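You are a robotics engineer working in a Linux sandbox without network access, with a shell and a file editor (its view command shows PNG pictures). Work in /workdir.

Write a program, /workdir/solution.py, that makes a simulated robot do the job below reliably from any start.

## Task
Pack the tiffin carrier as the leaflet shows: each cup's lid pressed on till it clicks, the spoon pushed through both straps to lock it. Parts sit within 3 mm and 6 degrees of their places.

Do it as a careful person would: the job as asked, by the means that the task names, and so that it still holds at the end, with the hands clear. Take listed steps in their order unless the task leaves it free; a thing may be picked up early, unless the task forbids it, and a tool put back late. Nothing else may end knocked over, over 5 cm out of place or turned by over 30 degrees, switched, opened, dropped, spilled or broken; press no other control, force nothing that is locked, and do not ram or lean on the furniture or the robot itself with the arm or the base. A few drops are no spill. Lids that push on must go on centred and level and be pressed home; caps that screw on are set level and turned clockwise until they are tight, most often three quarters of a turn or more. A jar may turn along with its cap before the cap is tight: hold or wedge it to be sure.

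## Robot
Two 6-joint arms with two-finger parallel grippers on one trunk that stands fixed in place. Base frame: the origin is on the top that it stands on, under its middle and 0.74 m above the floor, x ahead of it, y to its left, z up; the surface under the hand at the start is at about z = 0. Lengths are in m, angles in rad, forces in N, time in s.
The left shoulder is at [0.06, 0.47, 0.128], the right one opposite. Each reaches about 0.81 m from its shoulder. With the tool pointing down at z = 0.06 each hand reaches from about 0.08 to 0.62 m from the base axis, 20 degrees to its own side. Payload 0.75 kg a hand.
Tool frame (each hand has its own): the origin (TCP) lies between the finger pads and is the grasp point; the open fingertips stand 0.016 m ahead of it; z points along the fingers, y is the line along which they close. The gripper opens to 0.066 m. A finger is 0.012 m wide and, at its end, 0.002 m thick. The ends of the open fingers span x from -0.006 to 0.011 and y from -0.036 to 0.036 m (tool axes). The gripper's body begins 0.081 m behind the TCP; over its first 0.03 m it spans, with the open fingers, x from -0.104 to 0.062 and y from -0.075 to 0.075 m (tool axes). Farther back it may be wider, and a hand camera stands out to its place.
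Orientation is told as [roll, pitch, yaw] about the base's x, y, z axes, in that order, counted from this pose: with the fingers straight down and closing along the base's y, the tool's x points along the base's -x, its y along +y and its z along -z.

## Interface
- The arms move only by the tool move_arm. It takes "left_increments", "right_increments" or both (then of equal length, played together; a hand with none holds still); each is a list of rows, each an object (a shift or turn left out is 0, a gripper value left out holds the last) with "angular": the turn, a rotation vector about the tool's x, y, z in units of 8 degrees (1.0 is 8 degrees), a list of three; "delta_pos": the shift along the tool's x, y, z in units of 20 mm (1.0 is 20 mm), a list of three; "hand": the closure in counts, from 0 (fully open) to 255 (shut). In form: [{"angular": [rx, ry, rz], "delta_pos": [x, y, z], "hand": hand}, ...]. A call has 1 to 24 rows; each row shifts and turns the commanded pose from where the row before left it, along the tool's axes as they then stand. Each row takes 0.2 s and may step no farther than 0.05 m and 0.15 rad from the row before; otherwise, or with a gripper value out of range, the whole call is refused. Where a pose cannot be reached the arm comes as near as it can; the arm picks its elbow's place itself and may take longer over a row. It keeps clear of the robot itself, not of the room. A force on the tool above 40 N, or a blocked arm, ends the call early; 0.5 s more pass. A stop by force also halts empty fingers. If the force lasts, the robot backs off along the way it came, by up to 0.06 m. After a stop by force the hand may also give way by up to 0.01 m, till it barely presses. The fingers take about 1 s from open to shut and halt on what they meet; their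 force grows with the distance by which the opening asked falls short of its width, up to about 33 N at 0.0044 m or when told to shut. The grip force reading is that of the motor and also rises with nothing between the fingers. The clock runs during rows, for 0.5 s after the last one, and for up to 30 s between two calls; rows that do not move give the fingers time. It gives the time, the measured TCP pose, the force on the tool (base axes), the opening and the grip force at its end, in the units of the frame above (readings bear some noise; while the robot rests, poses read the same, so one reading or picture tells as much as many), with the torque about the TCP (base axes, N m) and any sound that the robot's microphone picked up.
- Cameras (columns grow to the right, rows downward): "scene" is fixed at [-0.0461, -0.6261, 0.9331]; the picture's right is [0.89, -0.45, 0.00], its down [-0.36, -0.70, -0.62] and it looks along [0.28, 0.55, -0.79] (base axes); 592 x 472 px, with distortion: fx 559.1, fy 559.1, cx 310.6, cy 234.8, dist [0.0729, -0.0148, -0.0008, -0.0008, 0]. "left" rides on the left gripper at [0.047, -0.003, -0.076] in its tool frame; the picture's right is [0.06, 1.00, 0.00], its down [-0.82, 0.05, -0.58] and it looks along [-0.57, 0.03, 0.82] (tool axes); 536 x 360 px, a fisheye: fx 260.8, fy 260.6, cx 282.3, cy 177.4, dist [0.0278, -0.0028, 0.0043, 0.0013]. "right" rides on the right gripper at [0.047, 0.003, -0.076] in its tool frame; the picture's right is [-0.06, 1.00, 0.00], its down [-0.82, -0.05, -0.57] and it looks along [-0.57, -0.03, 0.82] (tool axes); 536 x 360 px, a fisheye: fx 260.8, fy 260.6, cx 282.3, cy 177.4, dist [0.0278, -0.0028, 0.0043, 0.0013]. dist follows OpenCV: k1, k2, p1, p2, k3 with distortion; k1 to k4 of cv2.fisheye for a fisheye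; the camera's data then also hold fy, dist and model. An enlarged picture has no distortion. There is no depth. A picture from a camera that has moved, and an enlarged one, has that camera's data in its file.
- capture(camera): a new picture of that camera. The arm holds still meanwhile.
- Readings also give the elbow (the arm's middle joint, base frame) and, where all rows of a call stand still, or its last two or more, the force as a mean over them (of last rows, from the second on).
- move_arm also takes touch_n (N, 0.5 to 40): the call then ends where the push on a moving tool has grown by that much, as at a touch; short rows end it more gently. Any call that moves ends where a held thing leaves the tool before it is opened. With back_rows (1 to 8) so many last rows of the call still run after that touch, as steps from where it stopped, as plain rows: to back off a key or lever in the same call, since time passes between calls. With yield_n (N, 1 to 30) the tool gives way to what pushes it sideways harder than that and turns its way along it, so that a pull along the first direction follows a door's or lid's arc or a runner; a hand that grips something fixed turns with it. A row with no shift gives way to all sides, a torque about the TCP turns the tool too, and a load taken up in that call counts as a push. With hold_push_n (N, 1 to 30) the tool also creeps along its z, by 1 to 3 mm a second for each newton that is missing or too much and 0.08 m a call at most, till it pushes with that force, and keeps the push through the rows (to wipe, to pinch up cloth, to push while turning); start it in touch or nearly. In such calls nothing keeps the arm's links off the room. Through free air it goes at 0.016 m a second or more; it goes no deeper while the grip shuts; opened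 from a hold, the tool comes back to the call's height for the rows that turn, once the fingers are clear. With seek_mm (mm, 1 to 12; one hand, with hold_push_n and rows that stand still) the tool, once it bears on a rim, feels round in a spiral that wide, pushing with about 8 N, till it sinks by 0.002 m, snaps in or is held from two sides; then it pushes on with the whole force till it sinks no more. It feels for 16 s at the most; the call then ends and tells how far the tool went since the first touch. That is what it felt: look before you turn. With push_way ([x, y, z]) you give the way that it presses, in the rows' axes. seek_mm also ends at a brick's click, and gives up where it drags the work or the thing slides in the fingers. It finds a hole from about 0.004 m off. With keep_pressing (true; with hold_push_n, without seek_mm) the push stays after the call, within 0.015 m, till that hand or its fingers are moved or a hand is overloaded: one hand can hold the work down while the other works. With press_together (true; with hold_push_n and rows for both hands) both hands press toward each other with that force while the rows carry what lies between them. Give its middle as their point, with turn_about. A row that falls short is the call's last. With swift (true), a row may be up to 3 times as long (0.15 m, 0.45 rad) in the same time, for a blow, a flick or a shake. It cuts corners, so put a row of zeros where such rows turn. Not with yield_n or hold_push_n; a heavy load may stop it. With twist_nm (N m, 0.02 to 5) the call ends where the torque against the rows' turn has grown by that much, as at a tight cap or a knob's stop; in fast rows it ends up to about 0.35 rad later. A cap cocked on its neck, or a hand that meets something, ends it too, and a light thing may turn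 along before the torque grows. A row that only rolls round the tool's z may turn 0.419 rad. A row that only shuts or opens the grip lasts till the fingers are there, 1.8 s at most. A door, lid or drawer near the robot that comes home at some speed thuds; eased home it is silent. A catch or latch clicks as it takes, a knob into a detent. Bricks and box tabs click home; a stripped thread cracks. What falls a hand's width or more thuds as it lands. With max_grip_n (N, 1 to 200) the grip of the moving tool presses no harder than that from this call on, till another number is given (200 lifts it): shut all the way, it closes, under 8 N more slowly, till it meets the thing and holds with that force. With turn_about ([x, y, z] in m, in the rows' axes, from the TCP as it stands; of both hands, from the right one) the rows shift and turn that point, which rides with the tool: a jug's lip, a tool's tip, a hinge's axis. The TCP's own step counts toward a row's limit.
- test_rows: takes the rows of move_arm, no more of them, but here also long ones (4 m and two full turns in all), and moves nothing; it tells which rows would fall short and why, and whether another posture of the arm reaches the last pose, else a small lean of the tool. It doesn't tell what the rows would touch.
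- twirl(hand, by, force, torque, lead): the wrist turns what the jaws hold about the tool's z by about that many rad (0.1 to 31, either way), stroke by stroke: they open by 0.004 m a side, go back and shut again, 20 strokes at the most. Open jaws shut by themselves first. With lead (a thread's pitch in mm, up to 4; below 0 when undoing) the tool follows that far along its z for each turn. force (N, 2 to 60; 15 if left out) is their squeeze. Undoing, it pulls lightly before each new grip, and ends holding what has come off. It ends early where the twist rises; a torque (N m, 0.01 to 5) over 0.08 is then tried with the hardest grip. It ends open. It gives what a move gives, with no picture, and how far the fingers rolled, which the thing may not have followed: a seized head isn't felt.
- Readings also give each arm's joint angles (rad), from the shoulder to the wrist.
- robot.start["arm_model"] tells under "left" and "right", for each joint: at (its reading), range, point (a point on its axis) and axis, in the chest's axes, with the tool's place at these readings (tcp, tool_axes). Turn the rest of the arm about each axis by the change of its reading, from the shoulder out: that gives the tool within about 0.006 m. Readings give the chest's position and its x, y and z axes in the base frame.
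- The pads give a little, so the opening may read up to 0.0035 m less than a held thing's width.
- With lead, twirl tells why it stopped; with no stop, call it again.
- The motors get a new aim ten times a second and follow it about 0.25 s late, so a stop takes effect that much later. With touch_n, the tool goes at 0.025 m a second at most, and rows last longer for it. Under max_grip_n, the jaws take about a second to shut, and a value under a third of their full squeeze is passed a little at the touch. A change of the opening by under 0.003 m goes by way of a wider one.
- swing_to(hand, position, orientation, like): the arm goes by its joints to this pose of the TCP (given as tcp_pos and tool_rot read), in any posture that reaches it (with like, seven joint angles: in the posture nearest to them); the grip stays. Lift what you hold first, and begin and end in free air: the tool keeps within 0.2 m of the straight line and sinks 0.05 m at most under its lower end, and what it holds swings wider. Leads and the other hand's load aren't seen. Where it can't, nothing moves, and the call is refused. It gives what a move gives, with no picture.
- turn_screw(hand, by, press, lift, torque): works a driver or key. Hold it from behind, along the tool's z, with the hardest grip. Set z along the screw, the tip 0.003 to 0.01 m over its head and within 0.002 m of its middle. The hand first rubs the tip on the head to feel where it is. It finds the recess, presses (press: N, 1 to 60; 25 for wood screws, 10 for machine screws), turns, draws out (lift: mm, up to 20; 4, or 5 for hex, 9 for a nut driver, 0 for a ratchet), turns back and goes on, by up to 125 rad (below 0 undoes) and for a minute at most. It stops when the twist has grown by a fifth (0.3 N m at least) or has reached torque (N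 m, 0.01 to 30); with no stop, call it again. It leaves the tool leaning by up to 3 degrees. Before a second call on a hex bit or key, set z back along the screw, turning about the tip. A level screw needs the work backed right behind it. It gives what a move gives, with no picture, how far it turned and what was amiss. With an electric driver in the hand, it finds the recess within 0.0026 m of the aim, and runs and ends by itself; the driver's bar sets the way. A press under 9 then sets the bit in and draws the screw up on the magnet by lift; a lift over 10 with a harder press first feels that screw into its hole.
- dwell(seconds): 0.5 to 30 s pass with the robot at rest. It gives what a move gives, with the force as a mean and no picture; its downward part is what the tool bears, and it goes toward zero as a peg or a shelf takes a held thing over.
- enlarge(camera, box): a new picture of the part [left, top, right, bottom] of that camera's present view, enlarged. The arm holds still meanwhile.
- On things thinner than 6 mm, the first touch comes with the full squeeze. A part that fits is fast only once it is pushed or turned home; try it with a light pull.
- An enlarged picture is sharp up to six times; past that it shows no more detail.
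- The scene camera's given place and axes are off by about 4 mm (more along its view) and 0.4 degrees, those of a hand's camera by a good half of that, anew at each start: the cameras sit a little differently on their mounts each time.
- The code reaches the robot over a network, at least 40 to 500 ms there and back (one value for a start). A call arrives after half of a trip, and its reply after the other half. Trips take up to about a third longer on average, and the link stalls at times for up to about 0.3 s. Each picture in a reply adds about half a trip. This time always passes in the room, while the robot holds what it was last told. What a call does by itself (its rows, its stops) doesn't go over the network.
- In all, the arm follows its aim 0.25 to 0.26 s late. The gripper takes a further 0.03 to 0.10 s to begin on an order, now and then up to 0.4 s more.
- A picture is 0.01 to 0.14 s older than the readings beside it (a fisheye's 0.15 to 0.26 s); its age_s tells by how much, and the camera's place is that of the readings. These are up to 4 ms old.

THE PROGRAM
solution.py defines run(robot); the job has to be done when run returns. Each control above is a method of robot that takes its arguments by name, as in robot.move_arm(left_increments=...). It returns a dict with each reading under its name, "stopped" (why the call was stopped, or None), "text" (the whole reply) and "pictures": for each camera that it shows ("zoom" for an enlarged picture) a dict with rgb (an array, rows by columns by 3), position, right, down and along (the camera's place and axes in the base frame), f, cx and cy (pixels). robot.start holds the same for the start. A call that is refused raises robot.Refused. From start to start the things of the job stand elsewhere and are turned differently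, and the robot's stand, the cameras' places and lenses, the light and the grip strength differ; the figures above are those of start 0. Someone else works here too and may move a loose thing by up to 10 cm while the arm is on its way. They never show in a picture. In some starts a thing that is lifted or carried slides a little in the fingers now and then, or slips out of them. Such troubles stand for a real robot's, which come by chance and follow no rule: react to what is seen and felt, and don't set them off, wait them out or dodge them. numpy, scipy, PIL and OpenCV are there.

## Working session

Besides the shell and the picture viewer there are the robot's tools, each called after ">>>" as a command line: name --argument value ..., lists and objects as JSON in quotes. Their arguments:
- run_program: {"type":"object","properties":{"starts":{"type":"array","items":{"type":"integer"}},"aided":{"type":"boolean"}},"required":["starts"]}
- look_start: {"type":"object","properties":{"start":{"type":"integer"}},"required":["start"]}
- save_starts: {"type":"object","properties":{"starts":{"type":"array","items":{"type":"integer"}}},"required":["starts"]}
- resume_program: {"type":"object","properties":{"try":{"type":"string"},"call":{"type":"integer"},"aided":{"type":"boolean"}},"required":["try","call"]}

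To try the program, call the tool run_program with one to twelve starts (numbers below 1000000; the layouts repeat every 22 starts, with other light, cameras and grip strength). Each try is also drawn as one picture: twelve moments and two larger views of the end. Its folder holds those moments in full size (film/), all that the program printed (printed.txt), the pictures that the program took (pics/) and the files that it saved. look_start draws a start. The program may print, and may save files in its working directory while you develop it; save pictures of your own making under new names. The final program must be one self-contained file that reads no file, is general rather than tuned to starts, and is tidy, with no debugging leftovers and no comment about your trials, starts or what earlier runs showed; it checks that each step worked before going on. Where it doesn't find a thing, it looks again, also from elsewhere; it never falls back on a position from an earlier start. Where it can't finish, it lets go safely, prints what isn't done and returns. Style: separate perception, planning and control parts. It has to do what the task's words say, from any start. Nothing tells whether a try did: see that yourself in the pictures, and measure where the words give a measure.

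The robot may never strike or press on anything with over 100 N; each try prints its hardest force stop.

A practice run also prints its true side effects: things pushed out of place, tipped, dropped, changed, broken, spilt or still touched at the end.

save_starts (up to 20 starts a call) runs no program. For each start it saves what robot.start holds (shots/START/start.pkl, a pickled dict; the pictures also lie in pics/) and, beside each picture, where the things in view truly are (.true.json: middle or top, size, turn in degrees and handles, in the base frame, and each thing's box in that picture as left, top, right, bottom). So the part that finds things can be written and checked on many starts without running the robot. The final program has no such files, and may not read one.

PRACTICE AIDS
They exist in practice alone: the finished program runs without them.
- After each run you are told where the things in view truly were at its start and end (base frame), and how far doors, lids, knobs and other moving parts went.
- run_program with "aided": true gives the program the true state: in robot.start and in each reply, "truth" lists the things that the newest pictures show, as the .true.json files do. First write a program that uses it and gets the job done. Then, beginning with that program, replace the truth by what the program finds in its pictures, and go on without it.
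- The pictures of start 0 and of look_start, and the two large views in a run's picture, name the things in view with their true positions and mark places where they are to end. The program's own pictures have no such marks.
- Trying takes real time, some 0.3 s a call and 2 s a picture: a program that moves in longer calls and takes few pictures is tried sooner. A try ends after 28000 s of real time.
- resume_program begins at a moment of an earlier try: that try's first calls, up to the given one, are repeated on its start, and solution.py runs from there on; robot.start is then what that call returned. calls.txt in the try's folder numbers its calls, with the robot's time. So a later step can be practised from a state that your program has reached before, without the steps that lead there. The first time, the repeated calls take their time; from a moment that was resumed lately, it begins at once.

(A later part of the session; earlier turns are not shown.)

```bash
cd /workdir; f() { awk -v a=$2 -v b=$3 '$1>=a && $1<=b' runs/$1/dev.txt | grep "see spoon\|see frame\| AT \| mv \|grip\|SETB" | sed 's/ dq \[[^]]*\]//; s/  */ /g; s/see frame True n [0-9 ]*q [^ ]*/frame/; s/see spoon True n [0-9 ]*q/sp/' | cut -c1-135; }; f 032_start177 1082 1101; f 032_start187 948 975
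```

```text
1082 1883 mv l [379 312 196] miss [ 1.7 4.4 -0.3] F [2.1, 2.5, 0.2]
1084 1883 sp l91/l94/s79/s77 sur 11 1 [-0.5 0. 0.4] [-0.3 -0.2 -0.5] err [2.7 2.4 0.1] yaw -0.0 tilt 1.0/3
1084 1883 frame sur 1 0 [-0. -0. 0.] [-0. -0. 0.] err [ 3.4 4.8 -0.2] yaw 0.5 tilt 0.1/0
1084 1883 AT spoon True [157.6 -1.1 -3.1] [-0.4 -0.3 -0.5] tip [ 66.9 -0.1 181.4]
1085 1886 mv l [377 317 200] miss [-0.2 -0.6 -0.1] F [7.6, -4.3, 1.8]
1087 1886 sp l94/l92/s81/s81 sur 2 1 [-0.2 -0. 0.1] [-0.2 0.1 -0.2] err [ 2.8 2.5 -0.4] yaw 0.3 tilt 0.3/3
1087 1886 frame sur 0 0 [ 0. -0. 0.] [0. 0. 0.] err [ 3.4 4.8 -0.2] yaw 0.5 tilt 0.1/0
1087 1886 AT spoon True [162.8 -0. 2.3] [-0.1 0.3 -0.2] tip [ 72. 0.3 188.3]
1088 1890 mv l [377 312 201] miss [-0.2 4.5 0.8] F [-2.9, 5.6, -4.1]
1090 1890 sp l89/l92/s76/s80 sur 7 1 [-0.3 0.1 0.5] [-0.4 -0. -0.3] err [ 3.3 2.5 -1.4] yaw 0.3 tilt 1.0/3
1090 1890 frame sur 1 0 [-0. -0. 0.] [ 0. -0. 0.] err [ 3.4 4.7 -0.2] yaw 0.5 tilt 0.1/0
1090 1890 AT spoon True [157.9 0.3 2.4] [-0.3 -0.3 -0.1] tip [ 67.2 0.6 187. ]
1091 1893 mv l [378 318 198] miss [0.1 0.2 0. ] F [-1.5, 1.0, -2.7]
1093 1893 sp l94/l95/s84/s83 sur 3 1 [-0.2 -0. 0.4] [-0.4 0.1 -0.2] err [ 3.1 2.1 -0.6] yaw 0.5 tilt 0.3/2
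1093 1893 frame sur 0 0 [ 0. -0.1 0. ] [-0. 0. 0.] err [ 3.4 4.6 -0.2] yaw 0.5 tilt 0.1/0
1093 1893 AT spoon True [163.5 -0.2 0.2] [0. 0.4 0.1] tip [ 72.8 -0.4 186.3]
1094 1896 mv l [378 311 198] miss [0.9 3.8 0. ] F [-0.9, 3.3, -1.7]
1096 1896 sp l91/l93/s81/s77 sur 5 2 [-0.2 0. 0.6] [-0.6 -0. -0.2] err [ 3.3 2.5 -1.2] yaw 0.5 tilt 0.6/3
1096 1896 frame sur 0 1 [ 0.1 -0.1 0. ] [-0. -0. 0.] err [ 2.5 5.5 -0.2] yaw 0.5 tilt 0.1/0
1096 1896 AT spoon True [157.1 -0.6 -0.3] [-0.1 0. 0. ] tip [ 66.4 -0.7 185. ]
1097 1899 mv l [378 310 198] miss [0.6 3.1 0.4] F [-2.5, 5.0, -4.3]
1098 1901 mv l [378 292 198] miss [1.4 2.5 0.4] F [1.8, 1.3, -0.8]
1100 1901 sp l91/l93/s72/s73 sur 3 2 [-0.1 -0. 0.5] [-0.5 0.1 -0.1] err [ 3.5 2.3 -1. ] yaw 0.5 tilt 0.9/3
1100 1901 frame sur 0 0 [ -0.2 -19.8 0. ] [-0. -0. -0.5] err [ 3.2 4.7 -0.2] yaw -0.0 tilt 0.0/0
1100 1901 ** SETBACK the frame has been moved
1101 1905 mv l [377 309 199] miss [-1.8 -0.7 0.4] F [-3.4, 2.5, -4.9]
948 1301 sp l86/l90/s72/s82 sur 4 8 [ 0.1 0.5 -0.1] [ 0.7 -0.2 0.4] err [ 9.8 -3.3 -2.4] yaw 0.3 tilt 1.2/1
948 1301 frame sur 1 0 [ 0.1 -0. -0. ] [-0. -0. 0.] err [ 9. -5.1 -0.3] yaw -0.6 tilt 0.0/0
948 1301 AT spoon True [158.6 0.1 -3.2] [-0.6 -0.4 -0.1] tip [-68. -0.4 181.1]
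949 1304 mv l [203 191 201] miss [ 0.8 -0.4 0.6] F [0.7, -4.0, -2.5]
951 1304 sp l81/l85/s82/s77 sur 2 1 [ 0. -0.1 0.2] [ 0.3 -0.1 -0.1] err [10.5 -2.9 -1.9] yaw 0.3 tilt 0.2/2
951 1304 frame sur 1 0 [ 0.1 0. -0. ] [-0. -0. 0.] err [ 9.1 -5.1 -0.3] yaw -0.6 tilt 0.0/0
951 1304 AT spoon True [162.4 0.5 3.4] [-0.1 0.5 -0.2] tip [-71.7 -0.8 189.5]
952 1306 mv l [204 192 200] miss [ 1.9 0.5 -0.2] F [-0.2, 0.8, -1.3]
953 1307 mv l [207 192 200] miss [-4. -2.5 -0.1] F [-4.1, -3.2, -1.9]
955 1307 sp l88/l90/s74/s82 sur 0 11 [-0.3 0.2 0.5] [ 0.4 -0.3 0.2] err [ 9.8 -3. -2.3] yaw 0.3 tilt 0.8/1
955 1307 frame sur 6 11 [ 1.5 -0.2 -0. ] [-0. 0. 0.5] err [ 9.6 -4.3 -0.3] yaw -0.1 tilt 0.0/0
955 1307 AT spoon True [159.3 -1.2 1.9] [-0.3 -0.2 -0.6] tip [-68.6 -0.1 186.7]
956 1309 mv l [204 191 198] miss [-0.3 0.9 -0.6] F [-1.8, 4.8, -6.5]
958 1309 sp l81/l82/s78/s78 sur 1 1 [ 0. -0. 0.3] [ 0.2 -0.1 -0. ] err [ 9.7 -3.2 -1.5] yaw -0.0 tilt 0.3/2
958 1309 frame sur 1 0 [ 0. 0. -0.] [ 0. -0. -0.] err [ 9.6 -5.3 -0.3] yaw -0.1 tilt 0.1/0
958 1309 AT spoon True [162.6 -1.1 -0.3] [-0.2 0.3 0. ] tip [-71.9 1.2 185.6]
959 1312 mv l [205 190 198] miss [ 1.1 0.8 -0.3] F [-1.4, 4.0, -4.6]
960 1313 mv l [209 190 198] miss [-4.8 -2.8 0.1] F [-6.1, -3.4, -1.0]
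962 1313 sp l86/l87/s69/s79 sur 2 18 [-0.5 0.5 0.8] [ 1. -0.4 0.6] err [ 9.9 -3.6 -1.4] yaw 0.1 tilt 1.1/2
962 1313 frame sur 1 6 [ 0.4 -0.1 -0. ] [-0. -0. 0.2] err [ 9. -4.4 -0.4] yaw -0.8 tilt 0.1/0
962 1313 AT spoon True [159.3 -0.3 -0.2] [-0.8 -0.1 -0. ] tip [-68.6 0.3 184.7]
963 1316 mv l [207 189 194] miss [ 1.7 -0.1 0.6] F [-1.8, 2.4, -3.1]
965 1316 sp l83/l84/s86/s86 sur 1 2 [-0. -0. 0.4] [-0.5 -0.5 0. ] err [ 9.3 -3. -1.3] yaw 0.3 tilt 0.7/3
965 1316 frame sur 3 1 [ 0.2 0.1 -0. ] [ 0. -0. 0.] err [ 9.3 -4.4 -0.4] yaw -0.8 tilt 0.1/0
965 1316 AT spoon True [161.5 0.3 -3.1] [0.7 0.6 0.1] tip [-70.8 -0.2 183.4]
966 1318 mv l [208 189 194] miss [ 2.6 0.4 -0.2] F [3.0, -3.7, 1.1]
967 1319 mv l [206 189 195] miss [0.6 0.3 1. ] F [1.6, -1.9, -0.6]
968 1320 mv l [207 190 194] miss [ 1.2 1.4 -0.1] F [-0.9, -1.0, -2.9]
969 1322 mv l [207 188 194] miss [ 1.5 -0.3 0.5] F [-0.2, -2.9, -0.2]
970 1323 mv l [217 192 194] miss [ 1.6 -0.4 -0.1] F [0.1, 1.0, -1.9]
972 1323 sp l81/l89/s79/s84 sur 7 3 [-0. 0.1 -0.3] [ 0.1 0.3 -0. ] err [ 9.6 -3.9 -1.9] yaw 0.3 tilt 0.9/2
972 1323 frame sur 0 0 [ 0.1 -0. -0. ] [ 0. -0. 0.1] err [ 9.4 -4.4 -0.4] yaw -0.8 tilt 0.1/0
972 1323 AT spoon True [151.6 0.3 -4.6] [-0.3 -0.2 0. ] tip [-61. -0.2 180. ]
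973 1326 mv l [207 188 202] miss [ 0.6 0.1 -0.3] F [0.5, -0.5, -2.8]
975 1326 sp l79/l95/s82/s80 sur 31 4 [ 0.2 0.1 -1.9] [-1.7 1.3 -0.1] err [ 9.7 -3.1 -2.1] yaw 0.2 tilt 2.6/2
975 1326 frame sur 2 0 [ 0.1 0. -0. ] [ 0. -0. 0.] err [ 9.5 -4.4 -0.4] yaw -0.7 tilt 0.1/0
975 1326 AT spoon True [162.2 -0.2 2. ] [ 1.1 -1.8 -0. ] tip [-71.6 0.2 183.6]
```

```bash
cd /workdir; wc -l src/*; cat src/70_control.py
```

```text
   144 src/00_head.py
   204 src/10_shapes.py
   160 src/20_robot.py
   269 src/30_vision.py
   290 src/40_world.py
   159 src/50_finder.py
   164 src/55_tracker.py
   457 src/60_planning.py
   132 src/70_control.py
   332 src/80_job.py
  2311 total
# ======================================================================================
# Control
# ======================================================================================

FAST, STEADY, SLOW = 0.17, 0.06, 0.03


class Arm:
    """Drives a limb. A joint rests off its command by its droop and trails it by its friction."""

    FRICTION = np.array([[3, 9, 8, 2.5, 4.5, 2.5], [0, 1.8, 0, 0, 0, 0]]) * 1e-3
    DROOP = np.array([[0, 3.5, 0, 0, 1.5, 0], [0, 3, 1.7, 8, 4, 0]]) * 1e-3
    COMPLIANCE = np.array([7, 4.2, 2, 25, 12, 60]) * 1e-3

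    def __init__(self, robot, world, limb):
        self.robot, self.world, self.limb = robot, world, limb
        self.aim = limb.reckoned(limb.joints)
        self.trims = {way: np.zeros(6) for way in (-1, 1)}
        self.reply, self.clicked = robot.start, False

    def call(self, control, **arguments):
        try:
            self.reply = control(**arguments)
        except self.robot.Refused as refusal:
            raise Setback(f"a move was refused: {refusal}") from refusal
        self.clicked |= any(sound in str(self.reply.get("heard")) for sound in ("snap", "click"))
        for limb in self.world.limbs.values():
            before = limb.joints
            limb.read(self.reply)
            self.world.unsettle(limb, 0.002 * np.sqrt(abs(limb.joints - before)))
        if self.reply["stopped"]:
            self.aim = self.limb.reckoned(self.limb.joints)
            trouble = Setback if "left the tool" in self.reply["stopped"] else Blocked
            raise trouble(f"the arm {self.reply['stopped']}")

    def play(self, rows, opening, **options):
        if opening is not None:
            rows[0]["hand"] = int(round(255 * (1 - opening / FULL_OPENING)))
        for chunk in np.array_split(rows, -(-len(rows) // 24)):
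            self.call(self.robot.move_arm, **{self.limb.name + "_increments": list(chunk)}, **options)

    def command(self, joints, ways, push=0 * UP):
        """The joint command that holds these readings, each joint moving one way or resting."""
        held = self.world.held_by(self.limb)
        forces = [(2, PAD, -push)] + ([(2, held.local[:3, 3], -UP * WEIGHTS[held.kind])] if held else [])
        load = gravity_torques(joints)
        trim = (self.trims[1] * (1 + ways) + self.trims[-1] * (1 - ways)) / 2
        return (joints + trim + ways * (self.FRICTION[0] + self.FRICTION[1] * abs(load))
                - self.DROOP[0] - self.DROOP[1] * load - self.COMPLIANCE * joint_torques(joints, forces))

    def send(self, commands, opening=None):
        """Plays joint commands as rows; the robot keeps its last aim between calls."""
        rows = []
        for goal in map(self.limb.reckoned, commands):
            start, delta = self.aim, difference(goal, self.aim)
            count = int(max(norm(delta[:3]) / 0.048, norm(delta[3:]) / 0.145)) + 1
            for k in range(count):
                aim = nudged(start, delta * (k + 1) / count)
                step = inverse(self.aim) @ aim
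                rows.append({"delta_pos": (step[:3, 3] / 0.02).tolist(),
                             "angular": (vector_of(step[:3, :3]) / (8 * DEG)).tolist()})
                self.aim = aim
        self.play(rows, opening)

    def regain_aim(self):
        """Sets the robot's aim anew, as it shifts it by itself near its body; a straight elbow is bent up."""
        name, joints = self.limb.name, self.limb.joints
        posture = list(self.reply[name + "_joint angles"])
        if posture[3] < 0.33:
            joints = bent(joints, 1.1)
            posture[1::2] = joints[[1, 2, 4]].tolist()
        aim = self.limb.reckoned(self.command(joints, 0))
        angles = Rotation.from_matrix(aim[:3, :3] @ TOOL_DOWN).as_euler("xyz")
        with suppress(Setback):
            self.call(self.robot.swing_to, hand=name, position=aim[:3, 3].tolist(),
                      orientation=angles.tolist(), like=posture)
            self.aim = aim

    def paced(self, path, speed):
        """One joint vector for each row of a path, starting and ending softly."""
        tools = [self.limb.reckoned(joints) for joints in path]
        deltas = np.array([difference(b, a) for a, b in zip(tools, tools[1:])])
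        effort = np.cumsum(np.r_[0, np.maximum(norm(deltas[:, :3]), 0.3 * norm(deltas[:, 3:])) + 1e-9])
        count = int(effort[-1] / (0.2 * speed) + min(2, effort[-1] / 0.01)) + 1
        rates = np.minimum(2.5, np.minimum(np.arange(count), np.arange(count)[::-1]) + 1)
        marks = np.cumsum(rates) / rates.sum() * effort[-1]
        return list(np.array([np.interp(marks, effort, column) for column in np.transpose(path)]).T)

    def follow(self, legs, speed, free=True, opening=None):
        """Follows joint paths, leading each joint by its friction; in free air it learns the lead."""
        commands, last = [], self.limb.joints
        for path in legs:
            rows = self.paced([last] + path, speed)
            moves = np.ptp([last] + rows, axis=0) > 0.0012
            for joints in rows:
                ways, last = np.sign(joints - last) * moves, joints
                commands.append(self.command(joints, ways))
        self.send(commands + commands[-1:] + [self.command(last, 0)], opening)
        if free and abs(last - self.limb.joints).max() > 0.025:
            self.regain_aim()
        elif free:
            for way, trim in self.trims.items():
                trim += 0.3 * (ways == way) * np.clip(last - self.limb.joints, -0.008, 0.008)
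                trim.clip(-0.015, 0.015, out=trim)

    def slide(self, goal, speed=STEADY, free=True, opening=None):
        path = straight(self.limb, self.limb.pose(), goal)
        if abs(np.diff([self.limb.joints] + path, axis=0)).max() > 0.6:
            raise Setback("the arm cannot go straight there")
        self.follow([path], speed, free, opening)

    def settle(self, goal, points, tolerance, direction=UP, free=True):
        """Tries until these points of the tool are within the tolerance (mm, across and along)."""
        for _ in range(5):
            if (deviation(self.limb.pose(), goal, points, direction) < np.multiply(tolerance, MM)).all():
                break
            self.slide(goal, SLOW, free)

    def press(self, goal, push):
        """Aims at the goal while the fingertips push with this force."""
        joints = self.limb.solve(goal)
        ways = np.clip((self.limb.solve(pose(unit(push) * MM) @ goal) - joints) / 0.001, -1, 1)
        start = joints_for(inverse(self.limb.shoulder) @ self.aim)
        self.send(np.linspace(start, self.command(joints, ways, push), 4)[1:])

    def relax(self):
        self.send([self.command(self.limb.joints, 0)])

    def grip(self, opening, force=FULL_SQUEEZE):
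        self.play([{}], opening, max_grip_n=force)
```

```bash
cd /workdir; cat src/80_job.py
```

```text
# ======================================================================================
# The job: handling one thing
# ======================================================================================

FINGERTIPS = np.array([PAD + [0, 0.01, 0], PAD - [0, 0.01, 0]])


def view(x, y, yaw, lean=0):
    return pose([x, y, SAFE_HEIGHT], rot_z(yaw * DEG) @ rot_y(lean * DEG) @ TOOL_DOWN)


RESTS = {"left": view(0.30, 0.47, 35), "right": view(0.06, -0.88, -90)}
VIEWS = [("left", RESTS["left"]), ("right", view(0.36, -0.33, 35, 10)), ("right", view(0.28, -0.42, 0, 15)),
         ("left", view(0.24, 0.27, -105, 10)), ("left", view(0.36, 0.25, -20)), ("left", view(0.25, 0.45, 115, 10))]


class Handler:
    """Takes things and puts them down, looking before and after each step."""

    def __init__(self, robot):
        self.world = World(robot.start)
        self.eyes, self.planner = Eyes(robot, self.world), Planner(self.world)
        self.tracker = Tracker(self.eyes)
        self.arms = {limb: Arm(robot, self.world, limb) for limb in self.world.limbs.values()}
        self.limb, self.grasp = self.world.limbs["left"], None

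    @property
    def arm(self):
        return self.arms[self.limb]

    def lift(self, limb):
        path = self.planner.rise(limb)
        if path:
            self.arms[limb].follow([path], STEADY)

    def approach(self, limb, goal, lowest=0):
        """Takes the tool through free air to where a straight way leads on to the goal."""
        self.lift(limb)
        self.arms[limb].regain_aim()
        self.arms[limb].follow(self.planner.route(limb, goal, lowest), FAST)

    def park(self, *limbs):
        for limb in limbs:
            if deviation(limb.pose(), RESTS[limb.name], PALM.skin).max() > 0.04:
                self.approach(limb, RESTS[limb.name], SAFE_HEIGHT)

    def survey(self, wanted, least=0):
        """Looks over the table from ever more places, until the wanted things are found."""
        world = self.world
        self.park(self.limb, *self.arms)
        self.tracker.take_stock(self.eyes.overview())
        for count, (opening, (name, goal)) in enumerate(itertools.product((FULL_OPENING, 5 * MM), VIEWS)):
            limb = world.limbs[name]
            if count >= least and not set(wanted) & set(world.missing):
                break
            with suppress(Setback):
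                self.approach(limb, goal, SAFE_HEIGHT)
                if not world.held_by(limb) and abs(limb.opening - opening) > 3 * MM:
                    self.arms[limb].grip(opening)
                self.tracker.take_stock(self.eyes.calibrate(limb))
            if name == "left" and goal is not RESTS[name] and set(wanted) & set(world.missing):
                self.tracker.take_stock(self.eyes.overview())

    def seek(self, thing, floor=0):
        """Looks for a missing thing near where it was, on a floor in the carrier and all over the table."""
        eyes, world = self.eyes, self.world
        if thing in world.things:
            Search(eyes, eyes.hand_picture(self.limb)).run()
        if thing in world.things and thing in world.missing:
            Search(eyes, eyes.scene_picture(thing, margin=0.14)).run()
        if floor and thing in world.missing:
            self.park(self.limb)
            Search(eyes, eyes.scene_picture(self.tracker.frame)).run(floor)
        if thing in world.missing:
            self.survey([thing])
        if thing in world.missing:
            raise Unfinished(f"the {thing.kind} is nowhere to be seen")

    def pick(self, kind):
        """The loose thing of this kind that is nearest to the frame."""
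        if not self.world.loose(kind):
            self.seek(next(thing for thing in self.world.missing if thing.kind == kind))
        return min(self.world.loose(kind), key=lambda thing: distance(thing, self.tracker.frame.pose()))

    def take(self, thing, transfer):
        def above(height):
            tool = thing.pose() @ grasp.tool
            return raised(tool, digging(tool, grasp.width)) @ pose(height * unit(tool[2, :3] * [1, 0, 1]))

        self.park(*(limb for limb in self.arms if limb is not transfer.limb))
        limb, grasp = self.limb, self.grasp = transfer.limb, transfer.grasp
        arm, eyes, tracker = self.arm, self.eyes, self.tracker
        thing.turn(transfer.turn)
        hover = lookout(thing, above(0))
        self.approach(limb, hover)
        if norm(difference(limb.pose(), hover)[:3]) > 25 * MM:
            tracker.check_frame(eyes.scene_picture(tracker.frame, margin=0.08))
            arm.slide(hover, FAST / 2)
        if self.planner.gauge(limb, FULL_OPENING)(limb.joints) > FREE_AIR / 2:
            arm.grip(FULL_OPENING)
        picture = eyes.calibrate(limb)
        tracker.recognise(picture, thing)
        tracker.review(picture, hover, thing)
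        if deviation(lookout(thing, above(0)), hover, FINGERTIPS).max() > 15 * MM:
            raise Setback("it has been moved")
        if thing.kind in TIERS:
            tracker.check_lugs(thing, NUDGED, picture)
        arm.slide(above(27 * MM), opening=grasp.opening)
        tracker.recognise(eyes.hand_picture(limb), thing)
        arm.settle(above(25 * MM), FINGERTIPS, (2.5, 6))
        arm.slide(above(3 * MM))
        arm.settle(above(0), FINGERTIPS, (1, 1.5))
        if deviation(limb.pose(), above(0), FINGERTIPS).max() > 9 * MM:
            raise Blocked("something is in the hand's way")
        if digging(raised(above(0), -MM), grasp.width):
            arm.press(limb.pose(), -2 * UP)
        arm.grip(0, grasp.force)
        if not grasp.least < limb.opening < grasp.width + 3 * MM:
            arm.grip(grasp.opening)
            grasp.cost += 1
            self.world.loosen(thing, spread(4, 8, 5, 4) if thing.kind == "spoon" else NUDGED)
            raise Setback("the fingers missed it")
        self.world.hand_over(thing, limb)
        self.world.loosen(thing, slip_of(thing) + spread(1, 1, 1, 1))

    def check_hold(self, thing, seat):
        """A thing that has twisted in the fingers may only go back to the table."""
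        if self.limb.opening < 0.6 * MM:
            self.world.lose(thing)
            raise Setback("it has slipped out of the fingers")
        if seat.base and self.limb.opening < 0.45 * self.grasp.width:
            raise Setback("it has twisted in the fingers")

    def deliver(self, thing, seat):
        """Carries what is held to a seat and presses it on; unless it has to click, it is let go there."""
        station = seat.station_of(thing)
        if station in (None, len(seat.way) - 1):
            self.lift(self.limb)
            self.check_hold(thing, seat)
            self.tracker.follow([self.eyes.hand_picture(self.limb)], thing)
            turn, station = self.planner.turn_for(thing, self.grasp, seat), len(seat.way) - 1
            if turn is None:
                raise Setback("it cannot be put there as it sits in the hand")
            thing.turn(inverse(turn))
            self.approach(self.limb, seat.pose(station) @ inverse(thing.local))
            if thing.kind in TIERS:
                self.tracker.check_lugs(thing, slip_of(thing))
        else:
            thing.turn(seat.nearest_turn(thing))
        self.arm.clicked = False
        self.lead_in(thing, seat, station)
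        self.press_on(thing, seat)
        if seat.then:
            self.tracker.join(thing, seat, SLID)
        elif not isinstance(seat, Stroke):
            self.let_go(thing, seat)

    def lead_in(self, thing, seat, station):
        """Leads what is held from station to station; where it snags or slides, it goes back by one."""
        def goal():
            return seat.pose(station) @ pose(seat.tight * shift * MM) @ inverse(thing.local)

        limb, arm, planned = self.limb, self.arm, thing.local
        shift, shifts = 0, itertools.cycle((1.2, -1.2, 0, 2.4, -2.4, 0))
        advanced, retreats = False, 0
        try:
            while retreats < 9:
                if seat.then and arm.clicked:
                    return
                self.check_hold(thing, seat)
                seen = self.tracker.watch(limb, thing, seat) or seat.base is None
                turned = tilt_of(inverse(planned) @ thing.local) > MOST_TILT
                if turned and not self.planner.has_room(thing, self.grasp, seat):
                    raise Setback("it has turned in the fingers")
                if seen and (seat.miss(thing, station) < seat.LEEWAY).all():
                    arm.settle(goal(), carry(thing.local, thing.shape.skin), seat.aims[station],
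                               seat.direction(), free=station > 0)
                    if station == 0:
                        return
                    station, advanced = station - 1, True
                else:
                    if advanced and abs(seat.slant(thing)) > 2 * DEG:
                        shift = np.clip(shift + 1.5 * np.sign(seat.slant(thing)), -2.4, 2.4)
                    elif advanced:
                        shift = next(shifts)
                    station, advanced, retreats = min(station + 1, len(seat.way) - 1), False, retreats + 1
                arm.slide(goal(), 1.5 * SLOW, free=station > 0)
            raise Setback("it does not go in")
        except Setback:
            self.back_out(seat, station)
            raise

    def back_out(self, seat, station):
        """Goes back along the seat's way without turning the hand."""
        tool, (here, *places) = self.limb.pose(), seat.poses()[station:]
        for place in places:
            self.arm.slide(pose(place[:3, 3] - here[:3, 3]) @ tool, 1.5 * SLOW)

    def press_on(self, thing, seat):
        arm, goal = self.arm, seat.pose() @ inverse(thing.local)
        for force in seat.forces:
            arm.press(goal, -UP * force)
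            if arm.clicked:
                break
        if seat.then and not arm.clicked:
            arm.slide(seat.pose(2) @ inverse(thing.local))
            self.world.loosen(seat.base, SLID)
            raise Setback("it did not click")
        if seat.forces:
            arm.relax()

    def pull_test(self, lid, seat):
        """A click may go unheard: the lid is on if its cup comes up with it."""
        self.lift(self.limb)
        self.check_hold(lid, seat)
        return self.tracker.cup_hangs(self.limb, lid, seat)

    def let_go(self, thing, seat):
        self.world.hand_over(thing, seat.base)
        self.arm.grip(self.grasp.release)
        self.arm.slide(raised(self.limb.pose(), 45 * MM))
        self.tracker.see_off(self.limb, thing, seat)

    def spot_for(self, thing):
        """A free spot on the table for a thing as it sits in the hand, or None."""
        spots = self.planner.spots(thing)
        return next((spot for spot in spots if self.planner.turn_for(thing, self.grasp, spot) is not None), None)

    def fill(self, seat, thing):
        """Brings a thing to its seat; after a setback it goes on from how things then stand."""
        grasps, spot, setbacks, blocks = grasps_for(thing), None, 0, 0
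        for _ in range(18):
            seat = seat.then if seat.then and seat.base.bearer is thing else seat
            try:
                if self.tracker.frame in self.world.missing:
                    self.seek(self.tracker.frame)
                elif thing in self.world.missing:
                    self.seek(thing, seat.base and seat.pose()[2, 3])
                elif thing.bearer is self.limb:
                    if setbacks:
                        self.arm.grip(0, self.grasp.force)
                    if setbacks and seat.then and self.pull_test(thing, seat):
                        seat = seat.then
                    self.deliver(thing, (self.spot_for(thing) if setbacks > 2 else spot) or seat)
                    if isinstance(seat, Stroke) and thing.bearer:
                        return
                elif seat.holds(thing):
                    return
                elif (transfer := self.planner.transfer(thing, seat, grasps)).limb:
                    self.take(thing, transfer)
                    spot, setbacks = None if transfer.seat is seat else transfer.seat, 0
                else:
                    self.sweep_in(thing)
            except Setback as setback:
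                print(f"{thing.kind}: {setback}")
                setbacks += 1
                if isinstance(setback, Blocked):
                    grasps, blocks = [grasp for grasp in grasps if grasp is not self.grasp], blocks + 1
                if blocks > 3:
                    break
        raise Unfinished(f"the {thing.kind} could not be brought to its place")

    def sweep_in(self, thing):
        """Sweeps a cup or lid that no hand can take nearer with the spoon."""
        if thing.kind not in ROUND or thing.bearer:
            raise Unfinished(f"no arm can bring the {thing.kind} to its place")
        spoon = self.pick("spoon")
        self.fill(self.planner.stroke(spoon, thing), spoon)
        self.world.lose(thing)
        self.withdraw()

    def withdraw(self):
        """Sets down what is still held, on a free spot if possible, and takes both hands away."""
        for attempt in range(4):
            with suppress(Setback):
                thing = self.world.held_by(self.limb)
                spot = thing and attempt < 2 and self.spot_for(thing)
                if spot:
                    self.deliver(thing, spot)
                elif thing:
                    self.arm.slide(raised(self.limb.pose(), -self.planner.descent(self.limb)))
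                    self.world.hand_over(thing, None)
                    self.arm.grip(self.grasp.release)
                self.park(self.limb, *self.arms)


# ======================================================================================
# The job: the leaflet's steps
# ======================================================================================

class Packer:
    """Packs the carrier from the bottom up."""

    def __init__(self, handler):
        self.handler, self.world, self.frame = handler, handler.world, handler.tracker.frame
        self.to_do = ["rice tier", "empty tier", *["pickle cup"] * 3, *["lid"] * 3,
                      "empty tier", *["chutney cup"] * 3, *["lid"] * 3, "cover", "spoon"]

    def put_next(self, seat):
        thing = self.handler.pick(self.to_do[0])
        self.handler.fill(seat, thing)
        self.to_do.pop(0)
        return thing

    def lock_side(self):
        """The frame looks the same from both ends; the spoon's bowl goes where the arms reach better."""
        spoon, planner = self.handler.pick("spoon"), self.handler.planner
        return min((0, np.pi), key=lambda side: planner.effort(spoon, spoon_seat(self.frame, side).poses()))

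    def pack(self):
        self.handler.survey(list(self.world.missing), least=2)
        self.handler.pick("frame")
        self.put_next(tier_seat(self.frame, 0))
        side = self.lock_side()
        bearings = np.add(CUP_BEARINGS, side)
        for level in (1, 2):
            dish = self.put_next(tier_seat(self.frame, level))
            cups = [self.put_next(cup_seat(dish, bearing)) for bearing in bearings]
            for cup, bearing in zip(cups, bearings):
                self.put_next(lid_seat(cup, dish, bearing))
        self.put_next(cover_seat(self.frame))
        self.put_next(spoon_seat(self.frame, side))


def run(robot):
    handler = Handler(robot)
    packer = Packer(handler)
    try:
        packer.pack()
    except (Setback, Unfinished) as reason:
        print(f"Not finished: {reason}. Not packed: {', '.join(packer.to_do)}.")
    handler.withdraw()
```

```bash
cd /workdir; cat src/55_tracker.py; grep -n "class Seat" -A95 src/60_planning.py; grep -n "def spoon_seat" -A14 src/60_planning.py
```

```text
# ======================================================================================
# Perception: keeping track of things that may have moved
# ======================================================================================

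SLID, NUDGED, TIPPED = spread(2, 0.1, 0.1, 0.5), spread(3, 0.1, 0.1, 3), spread(3, 2, 2.5, 3)
SHOVED, MOVED = spread(12, 0.1, 0.1, 8), spread(45, 0.1, 0.1, 15)


def slip_of(thing):
    """How far a held thing may slide and turn between the pads."""
    shift = lever(thing.pose()[:3, 3] - carry(thing.bearer.pose(), PAD)) @ axes_of(thing.bearer)
    return shift @ np.diag(np.square([2 * MM, 0.5 * MM, 2 * MM, 4 * DEG, 4 * DEG, 2.5 * DEG])) @ shift.T


def play_of(part):
    """How far a part of the stack may slide at a touch."""
    return SLID / 25 if part.kind in (*TIERS, "cover") else SLID


def distance(thing, place):
    return norm(thing.pose()[:2, 3] - place[:2, 3])


class Tracker:
    """Checks that things are where the world model has them."""

    def __init__(self, eyes):
        self.eyes, self.world = eyes, eyes.world
        self.frame = next(thing for thing in self.world.missing if thing.kind == "frame")

    def take_bearings(self, picture, *without):
        """Refines the camera's pose together with the poses of the things on the table."""
        for thing in sorted(self.world.known(), key=lambda t: distance(t, picture.read_pose)):
            if thing.bearer is None and thing not in without:
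                self.eyes.measure([picture], thing)

    def take_stock(self, picture):
        self.take_bearings(picture)
        Search(self.eyes, picture).run()

    def review(self, picture, place, without):
        """Checks the things around a place; one that is not seen counts as moved if it shows up elsewhere."""
        world = self.world
        unseen = [thing for thing in world.known()
                  if thing.bearer is None and thing not in (without, self.frame) and distance(thing, place) < 0.15
                  and self.eyes.measure([picture], thing, NUDGED) is False]
        if unseen:
            world.missing += unseen
            Search(self.eyes, picture).run()
            world.missing = [thing for thing in world.missing if thing not in unseen]

    def recognise(self, picture, thing):
        """Makes sure of a thing that is about to be taken; the scene camera has the second word."""
        eyes = self.eyes
        if not (eyes.measure([picture], thing, NUDGED, SHOVED)
                or eyes.measure([eyes.scene_picture(thing)], thing, NUDGED, least=0.65)):
            self.world.lose(thing)
            raise Setback("it is not where it was")
        if thing.kind == "spoon":
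            self.lay_flat(thing)

    def lay_flat(self, spoon):
        """A spoon that seems to lie about flat on its rest or on the table does so exactly."""
        below, (_, rest) = levelled(spoon.pose(), 0), self.world.clutter[0]
        place = below @ (SPOON_ON_REST if deviation(below, rest, SPOON_REST.skin)[0] < 30 * MM else SPOON_ON_TABLE)
        if deviation(spoon.pose(), place, [0 * UP, 80 * MM * AHEAD])[1] < 6 * MM:
            self.world.pin(spoon, place, spread(50, 0.7, 0.4, 50))

    def check_lugs(self, tier, slack, *pictures):
        """From afar a tier's lugs are easily mistaken; close pictures settle where they are."""
        eyes, scores = self.eyes, np.zeros(len(LUG_TURNS))
        close_up = eyes.scene_picture(tier)
        for picture in (*pictures, close_up) if eyes.measure([close_up], tier, slack) else pictures:
            scores += Search(eyes, picture).lug_scores(tier.kind, tier.pose(), eyes.screens(picture, [tier]))
        if scores.max() > scores[[-2, -1, 0, 1, 2]].max() + (0.5 if pictures else 1.3):
            tier.turn(LUG_TURNS[scores.argmax()])
            self.world.loosen(tier, spread(1, 0, 0, 3))
            raise Setback("its lugs are elsewhere than they seemed")

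    def check_frame(self, *pictures):
        """Follows the frame with all that is in it; tells whether it seems to stand upright."""
        world, frame = self.world, self.frame
        before = frame.pose()
        world.loosen(frame, NUDGED / 200)
        gone = self.eyes.measure(pictures, frame, NUDGED, TIPPED, SHOVED, MOVED) is False
        tilt = tilt_of(frame.pose())
        if tilt > 0.2 * DEG:
            world.loosen(frame, TIPPED)
            world.pin(frame, levelled(frame.pose(), 0), spread(50, 0.1, 0.05, 50))
        if gone and not any(thing.bearer is frame for thing in world.things):
            world.lose(frame)
            raise Setback("the frame is not where it was")
        if distance(frame, before) > 15 * MM:
            raise Setback("the frame has been moved")
        return tilt < 1.2 * DEG and not gone

    def neighbours(self, thing, seat):
        """The other parts that sit in the frame at about the seat's height."""
        return [part for part in self.world.things
                if part is not self.frame and part.goes_with(self.frame) and not part.goes_with(thing)
                and part.bearer.kind != "lid" and abs(part.pose()[2, 3] - seat.pose()[2, 3]) < 40 * MM]

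    def follow(self, pictures, thing):
        """Measures a thing that is held or was just let go; tells whether it is there.

        While it is held, a hidden thing counts as there, and so does a spoon that stands on edge.
        """
        held = isinstance(thing.bearer, Limb)
        if held and thing.kind == "spoon" and thing.bearer.opening < 7.5 * MM:
            return True
        slack = slip_of(thing) if held else TIPPED
        self.world.loosen(thing, slack / 200)
        seen = self.eyes.measure(pictures, thing, slack, 9 * slack)
        return held if seen is None else seen

    def watch(self, limb, thing, seat):
        """Looks with two cameras at a thing near its seat; tells whether both are in order."""
        eyes = self.eyes
        shown = [thing, self.frame] if seat.base else [thing]
        pictures = [eyes.hand_picture(limb), eyes.scene_picture(*shown)]
        self.take_bearings(pictures[0], *shown)
        seen = self.follow(pictures, thing)
        steady = seat.base is None or self.check_frame(*pictures)
        for part in self.neighbours(thing, seat) if seat.base else []:
            eyes.measure(pictures, part, play_of(part))
        return seen and steady

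    def join(self, lid, seat, slack):
        """Takes in that a lid is fast on its cup, which may have moved within the slack."""
        self.world.loosen(seat.base, slack)
        self.world.pin(lid, seat.pose(), spread(0.2, 0.4, 0.5, 50), seat.base)
        self.world.hand_over(seat.base, lid)

    def cup_hangs(self, limb, lid, seat):
        """Tells whether the cup hangs under the lifted lid rather than stands where it stood."""
        def evidence(picture):
            samples = eyes.outline(picture, cup)[0]
            samples = samples[samples[:, 0, 2] < lid.pose()[2, 3] - 8 * MM]
            return len(samples) > 10 and (eyes.match(picture, cup, samples, SLID / 4).quality - 0.55) * len(samples)

        eyes, cup, scores = self.eyes, seat.base, []
        pictures = [eyes.hand_picture(limb), eyes.scene_picture(lid, self.frame)]
        self.follow(pictures, lid)
        for local in inverse(cup.bearer.pose()) @ lid.pose() @ inverse(seat.way[0]), cup.local:
            cup.local = local
            scores.append(sum(map(evidence, pictures)))
        if scores[0] > scores[1] + 15:
            self.join(lid, seat, spread(10, 100, 10, 0))
        return cup.bearer is lid

    def see_off(self, limb, thing, seat):
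        """Looks at a thing that was let go; if it stands about level on its support, it does so exactly."""
        world = self.world
        world.loosen(thing, TIPPED / 4)
        for part in [self.frame, *self.neighbours(thing, seat)] if seat.base else []:
            world.loosen(part, play_of(part) / 9)
        if not (self.watch(limb, thing, seat) or self.watch(limb, thing, seat)):
            raise Setback("it is not seen where it was put")
        thing.turn(seat.nearest_turn(thing))
        if seat.forces and deviation(raised(thing.pose(), 2 * MM), seat.pose(), thing.shape.skin)[1] < 6 * MM:
            nested = seat.base is self.frame and seat.miss(thing)[0] < 6 * MM
            world.pin(thing, seat.pose(), spread(0.6 if nested else 50, 0.3, 0.15, 50), seat.base)


82:class Seat:
83-    """Where a part goes, on a base or on the table (None).
84-
85-    Its way holds the part's poses from its place back to free air; the robot looks at each
86-    of these stations, and has an aim for how near it comes (mm, across and along the way).
87-    If it snags, it feels for the opening along the tight direction. The part is pressed on
88-    with the forces in turn and has to end within the play. A part that clicks onto its base
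89-    then goes on to another seat, and takes the base along.
90-    """
91-
92-    LEEWAY = 4.5 * MM
93-
94-    def __init__(self, base, place, stations, axis=UP, forces=(2,), play=(4, 4), tight=0 * UP, then=None):
95-        self.base, self.forces, self.play, self.then = base, forces, np.multiply(play, MM), then
96-        self.way = [place @ pose(np.multiply(offset, MM if np.ndim(offset) else axis * MM)) for offset in stations]
97-        self.aims, self.tight = list(stations.values()), tight
98-
99-    def pose(self, station=0):
100-        return base_of(self.base) @ self.way[station]
101-
102-    def poses(self):
103-        return [self.pose(station) for station in range(len(self.way))]
104-
105-    def direction(self):
106-        return unit(self.pose(1)[:3, 3] - self.pose()[:3, 3])
107-
108-    def nearest_turn(self, thing):
109-        """The turn that leaves the thing looking the same and best lines its axes up with the seat."""
110-        angle = yaw_of(inverse(thing.pose()) @ self.pose())
111-        step = 2 * np.pi / len(symmetries(thing))
112-        return pose(rot=rot_z(angle if thing.kind in ROUND else step * round(angle / step)))
113-
114-    def miss(self, thing, station=0):
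115-        return deviation(thing.pose() @ self.nearest_turn(thing), self.pose(station), thing.shape.skin,
116-                         self.direction())
117-
118-    def station_of(self, thing):
119-        """The station at which the thing is, or None if it is off the way."""
120-        misses = np.array([self.miss(thing, station) for station in range(len(self.way))])
121-        station = int(norm(misses).argmin())
122-        return station if (misses[station] < [8 * MM, 35 * MM]).all() else None
123-
124-    def slant(self, thing):
125-        """How far the thing leans in the tight direction, as it does where its other side is caught."""
126-        return (inverse(self.pose()) @ thing.pose())[:2, 2] @ self.tight[:2]
127-
128-    def holds(self, thing):
129-        centred = deviation(thing.pose(), self.pose(), [0 * UP], self.direction())[0] < 2.2 * MM
130-        return thing.bearer is self.base and not self.then and centred and (self.miss(thing) < self.play).all()
131-
132-
133-class Stroke(Seat):
134-    """The way on which the spoon's tail comes down beside a thing and sweeps it along an arc."""
135-
136-    LEEWAY = 10 * MM
137-
138-    def __init__(self, thing, yaw, length, radius):
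139-        def swept(share):
140-            return pivot @ pose(rot=rot_z(-share * length / radius)) @ pose(-AHEAD * radius * MM)
141-
142-        pivot = pose(levelled(thing.pose(), 0)[:3, 3], rot_z(yaw)) @ pose(AHEAD * radius * MM)
143-        offsets = [(0, -behind * np.sign(length), up) for behind, up in ((20, 0), (28, 0), (30, 0), (42, 0), (42, 55))]
144-        super().__init__(None, pose(UP * 14 * MM, rot_y(-8 * DEG)) @ pose(AHEAD * 80 * MM),
145-                         dict.fromkeys(offsets, (3, 5)), forces=())
146-        self.way = [swept(share) @ place for share, place in zip((1, 2 / 3, 1 / 3, 0, 0), self.way)]
147-        self.track = [swept(share) for share in np.linspace(0, 1, 8)]
148-
149-
150-def tier_seat(frame, level):
151-    """A tier slips in between the straps from the side; then its lugs go down over their tips."""
152-    height = FRAME_FLOOR + level * TIER_PITCH
153-    top = STRAP_TOP - height
154-    between = [top - depth for depth in (125, 67, 48, 35) if top - depth > 14]
155-    stations = {0: FINE, **dict.fromkeys([7, *between, top - 24, (0, 28, top - 20), (0, 28, top + 10)], FAIR)}
156-    return Seat(frame, pose(UP * height * MM), stations, forces=(3,), tight=AHEAD)
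157-
158-
159-def cover_seat(frame):
160-    stations = {0: FAIR, 7: FAIR, 16: FAIR, 27: FINE, 40: FAIR}
161-    return Seat(frame, pose(UP * (FRAME_FLOOR + 3 * TIER_PITCH) * MM), stations, forces=(3,), tight=AHEAD)
162-
163-
164-def cup_place(bearing):
165-    return pose(rot_z(bearing) @ [CUP_RADIUS, 0, TIER_FLOOR] * MM)
166-
167-
168-def cup_seat(dish, bearing):
169-    return Seat(dish, cup_place(bearing), {0: FINE, 6: FINE, 20: FAIR, 37: FAIR, 68: FAIR})
170-
171-
172-def lid_seat(cup, dish, bearing):
173-    """A lid keeps off the dish's rim on its way down. Once it is on, the cup is set right by it."""
174-    closed = Seat(dish, raised(cup_place(bearing), LID_SEAT * MM), {0: FINE, 5: FINE, 37: FAIR, 68: FAIR})
175-    inward = {tuple(rot_z(bearing) @ offset): FAIR for offset in ((-4, 0, 17), (-5, 0, 40))}
176-    return Seat(cup, pose(UP * LID_SEAT * MM), {0: (2.2, 4.5), 8: FINE, **inward}, forces=(4, 7, 11, 15),
177-                then=closed)
180:def spoon_seat(frame, side):
181-    """The blade passes the middle of the first slot and dips a little toward the cover."""
182-    line = pose(rot=rot_z(side)) @ pose([67.5 * MM, 0, 185.2 * MM], rot_y(-0.6 * DEG))
183-    guided = 3, 4
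184-    stations = {0: (3.5, 0.9), 8: guided, 20: guided, 30: FAIR, 45: FAIR, 90: guided, 135: guided, 153: guided,
185-                163: FINE, 185: FAIR}
186-    return Seat(frame, line @ pose([-39.2 * MM, 0, 0]), stations, axis=AHEAD, forces=(), play=(7, 2.2),
187-                tight=-1.8 * UP)
188-
189-
190-def table_seat(thing, x, y, yaw):
191-    lying = raised(SPOON_ON_TABLE, MM) if thing.kind == "spoon" else pose()
192-    return Seat(None, pose([x, y, 0], rot_z(yaw)) @ lying, {0: (4, 4), 8: (4, 4), 45: (4, 4)})
193-
194-
```

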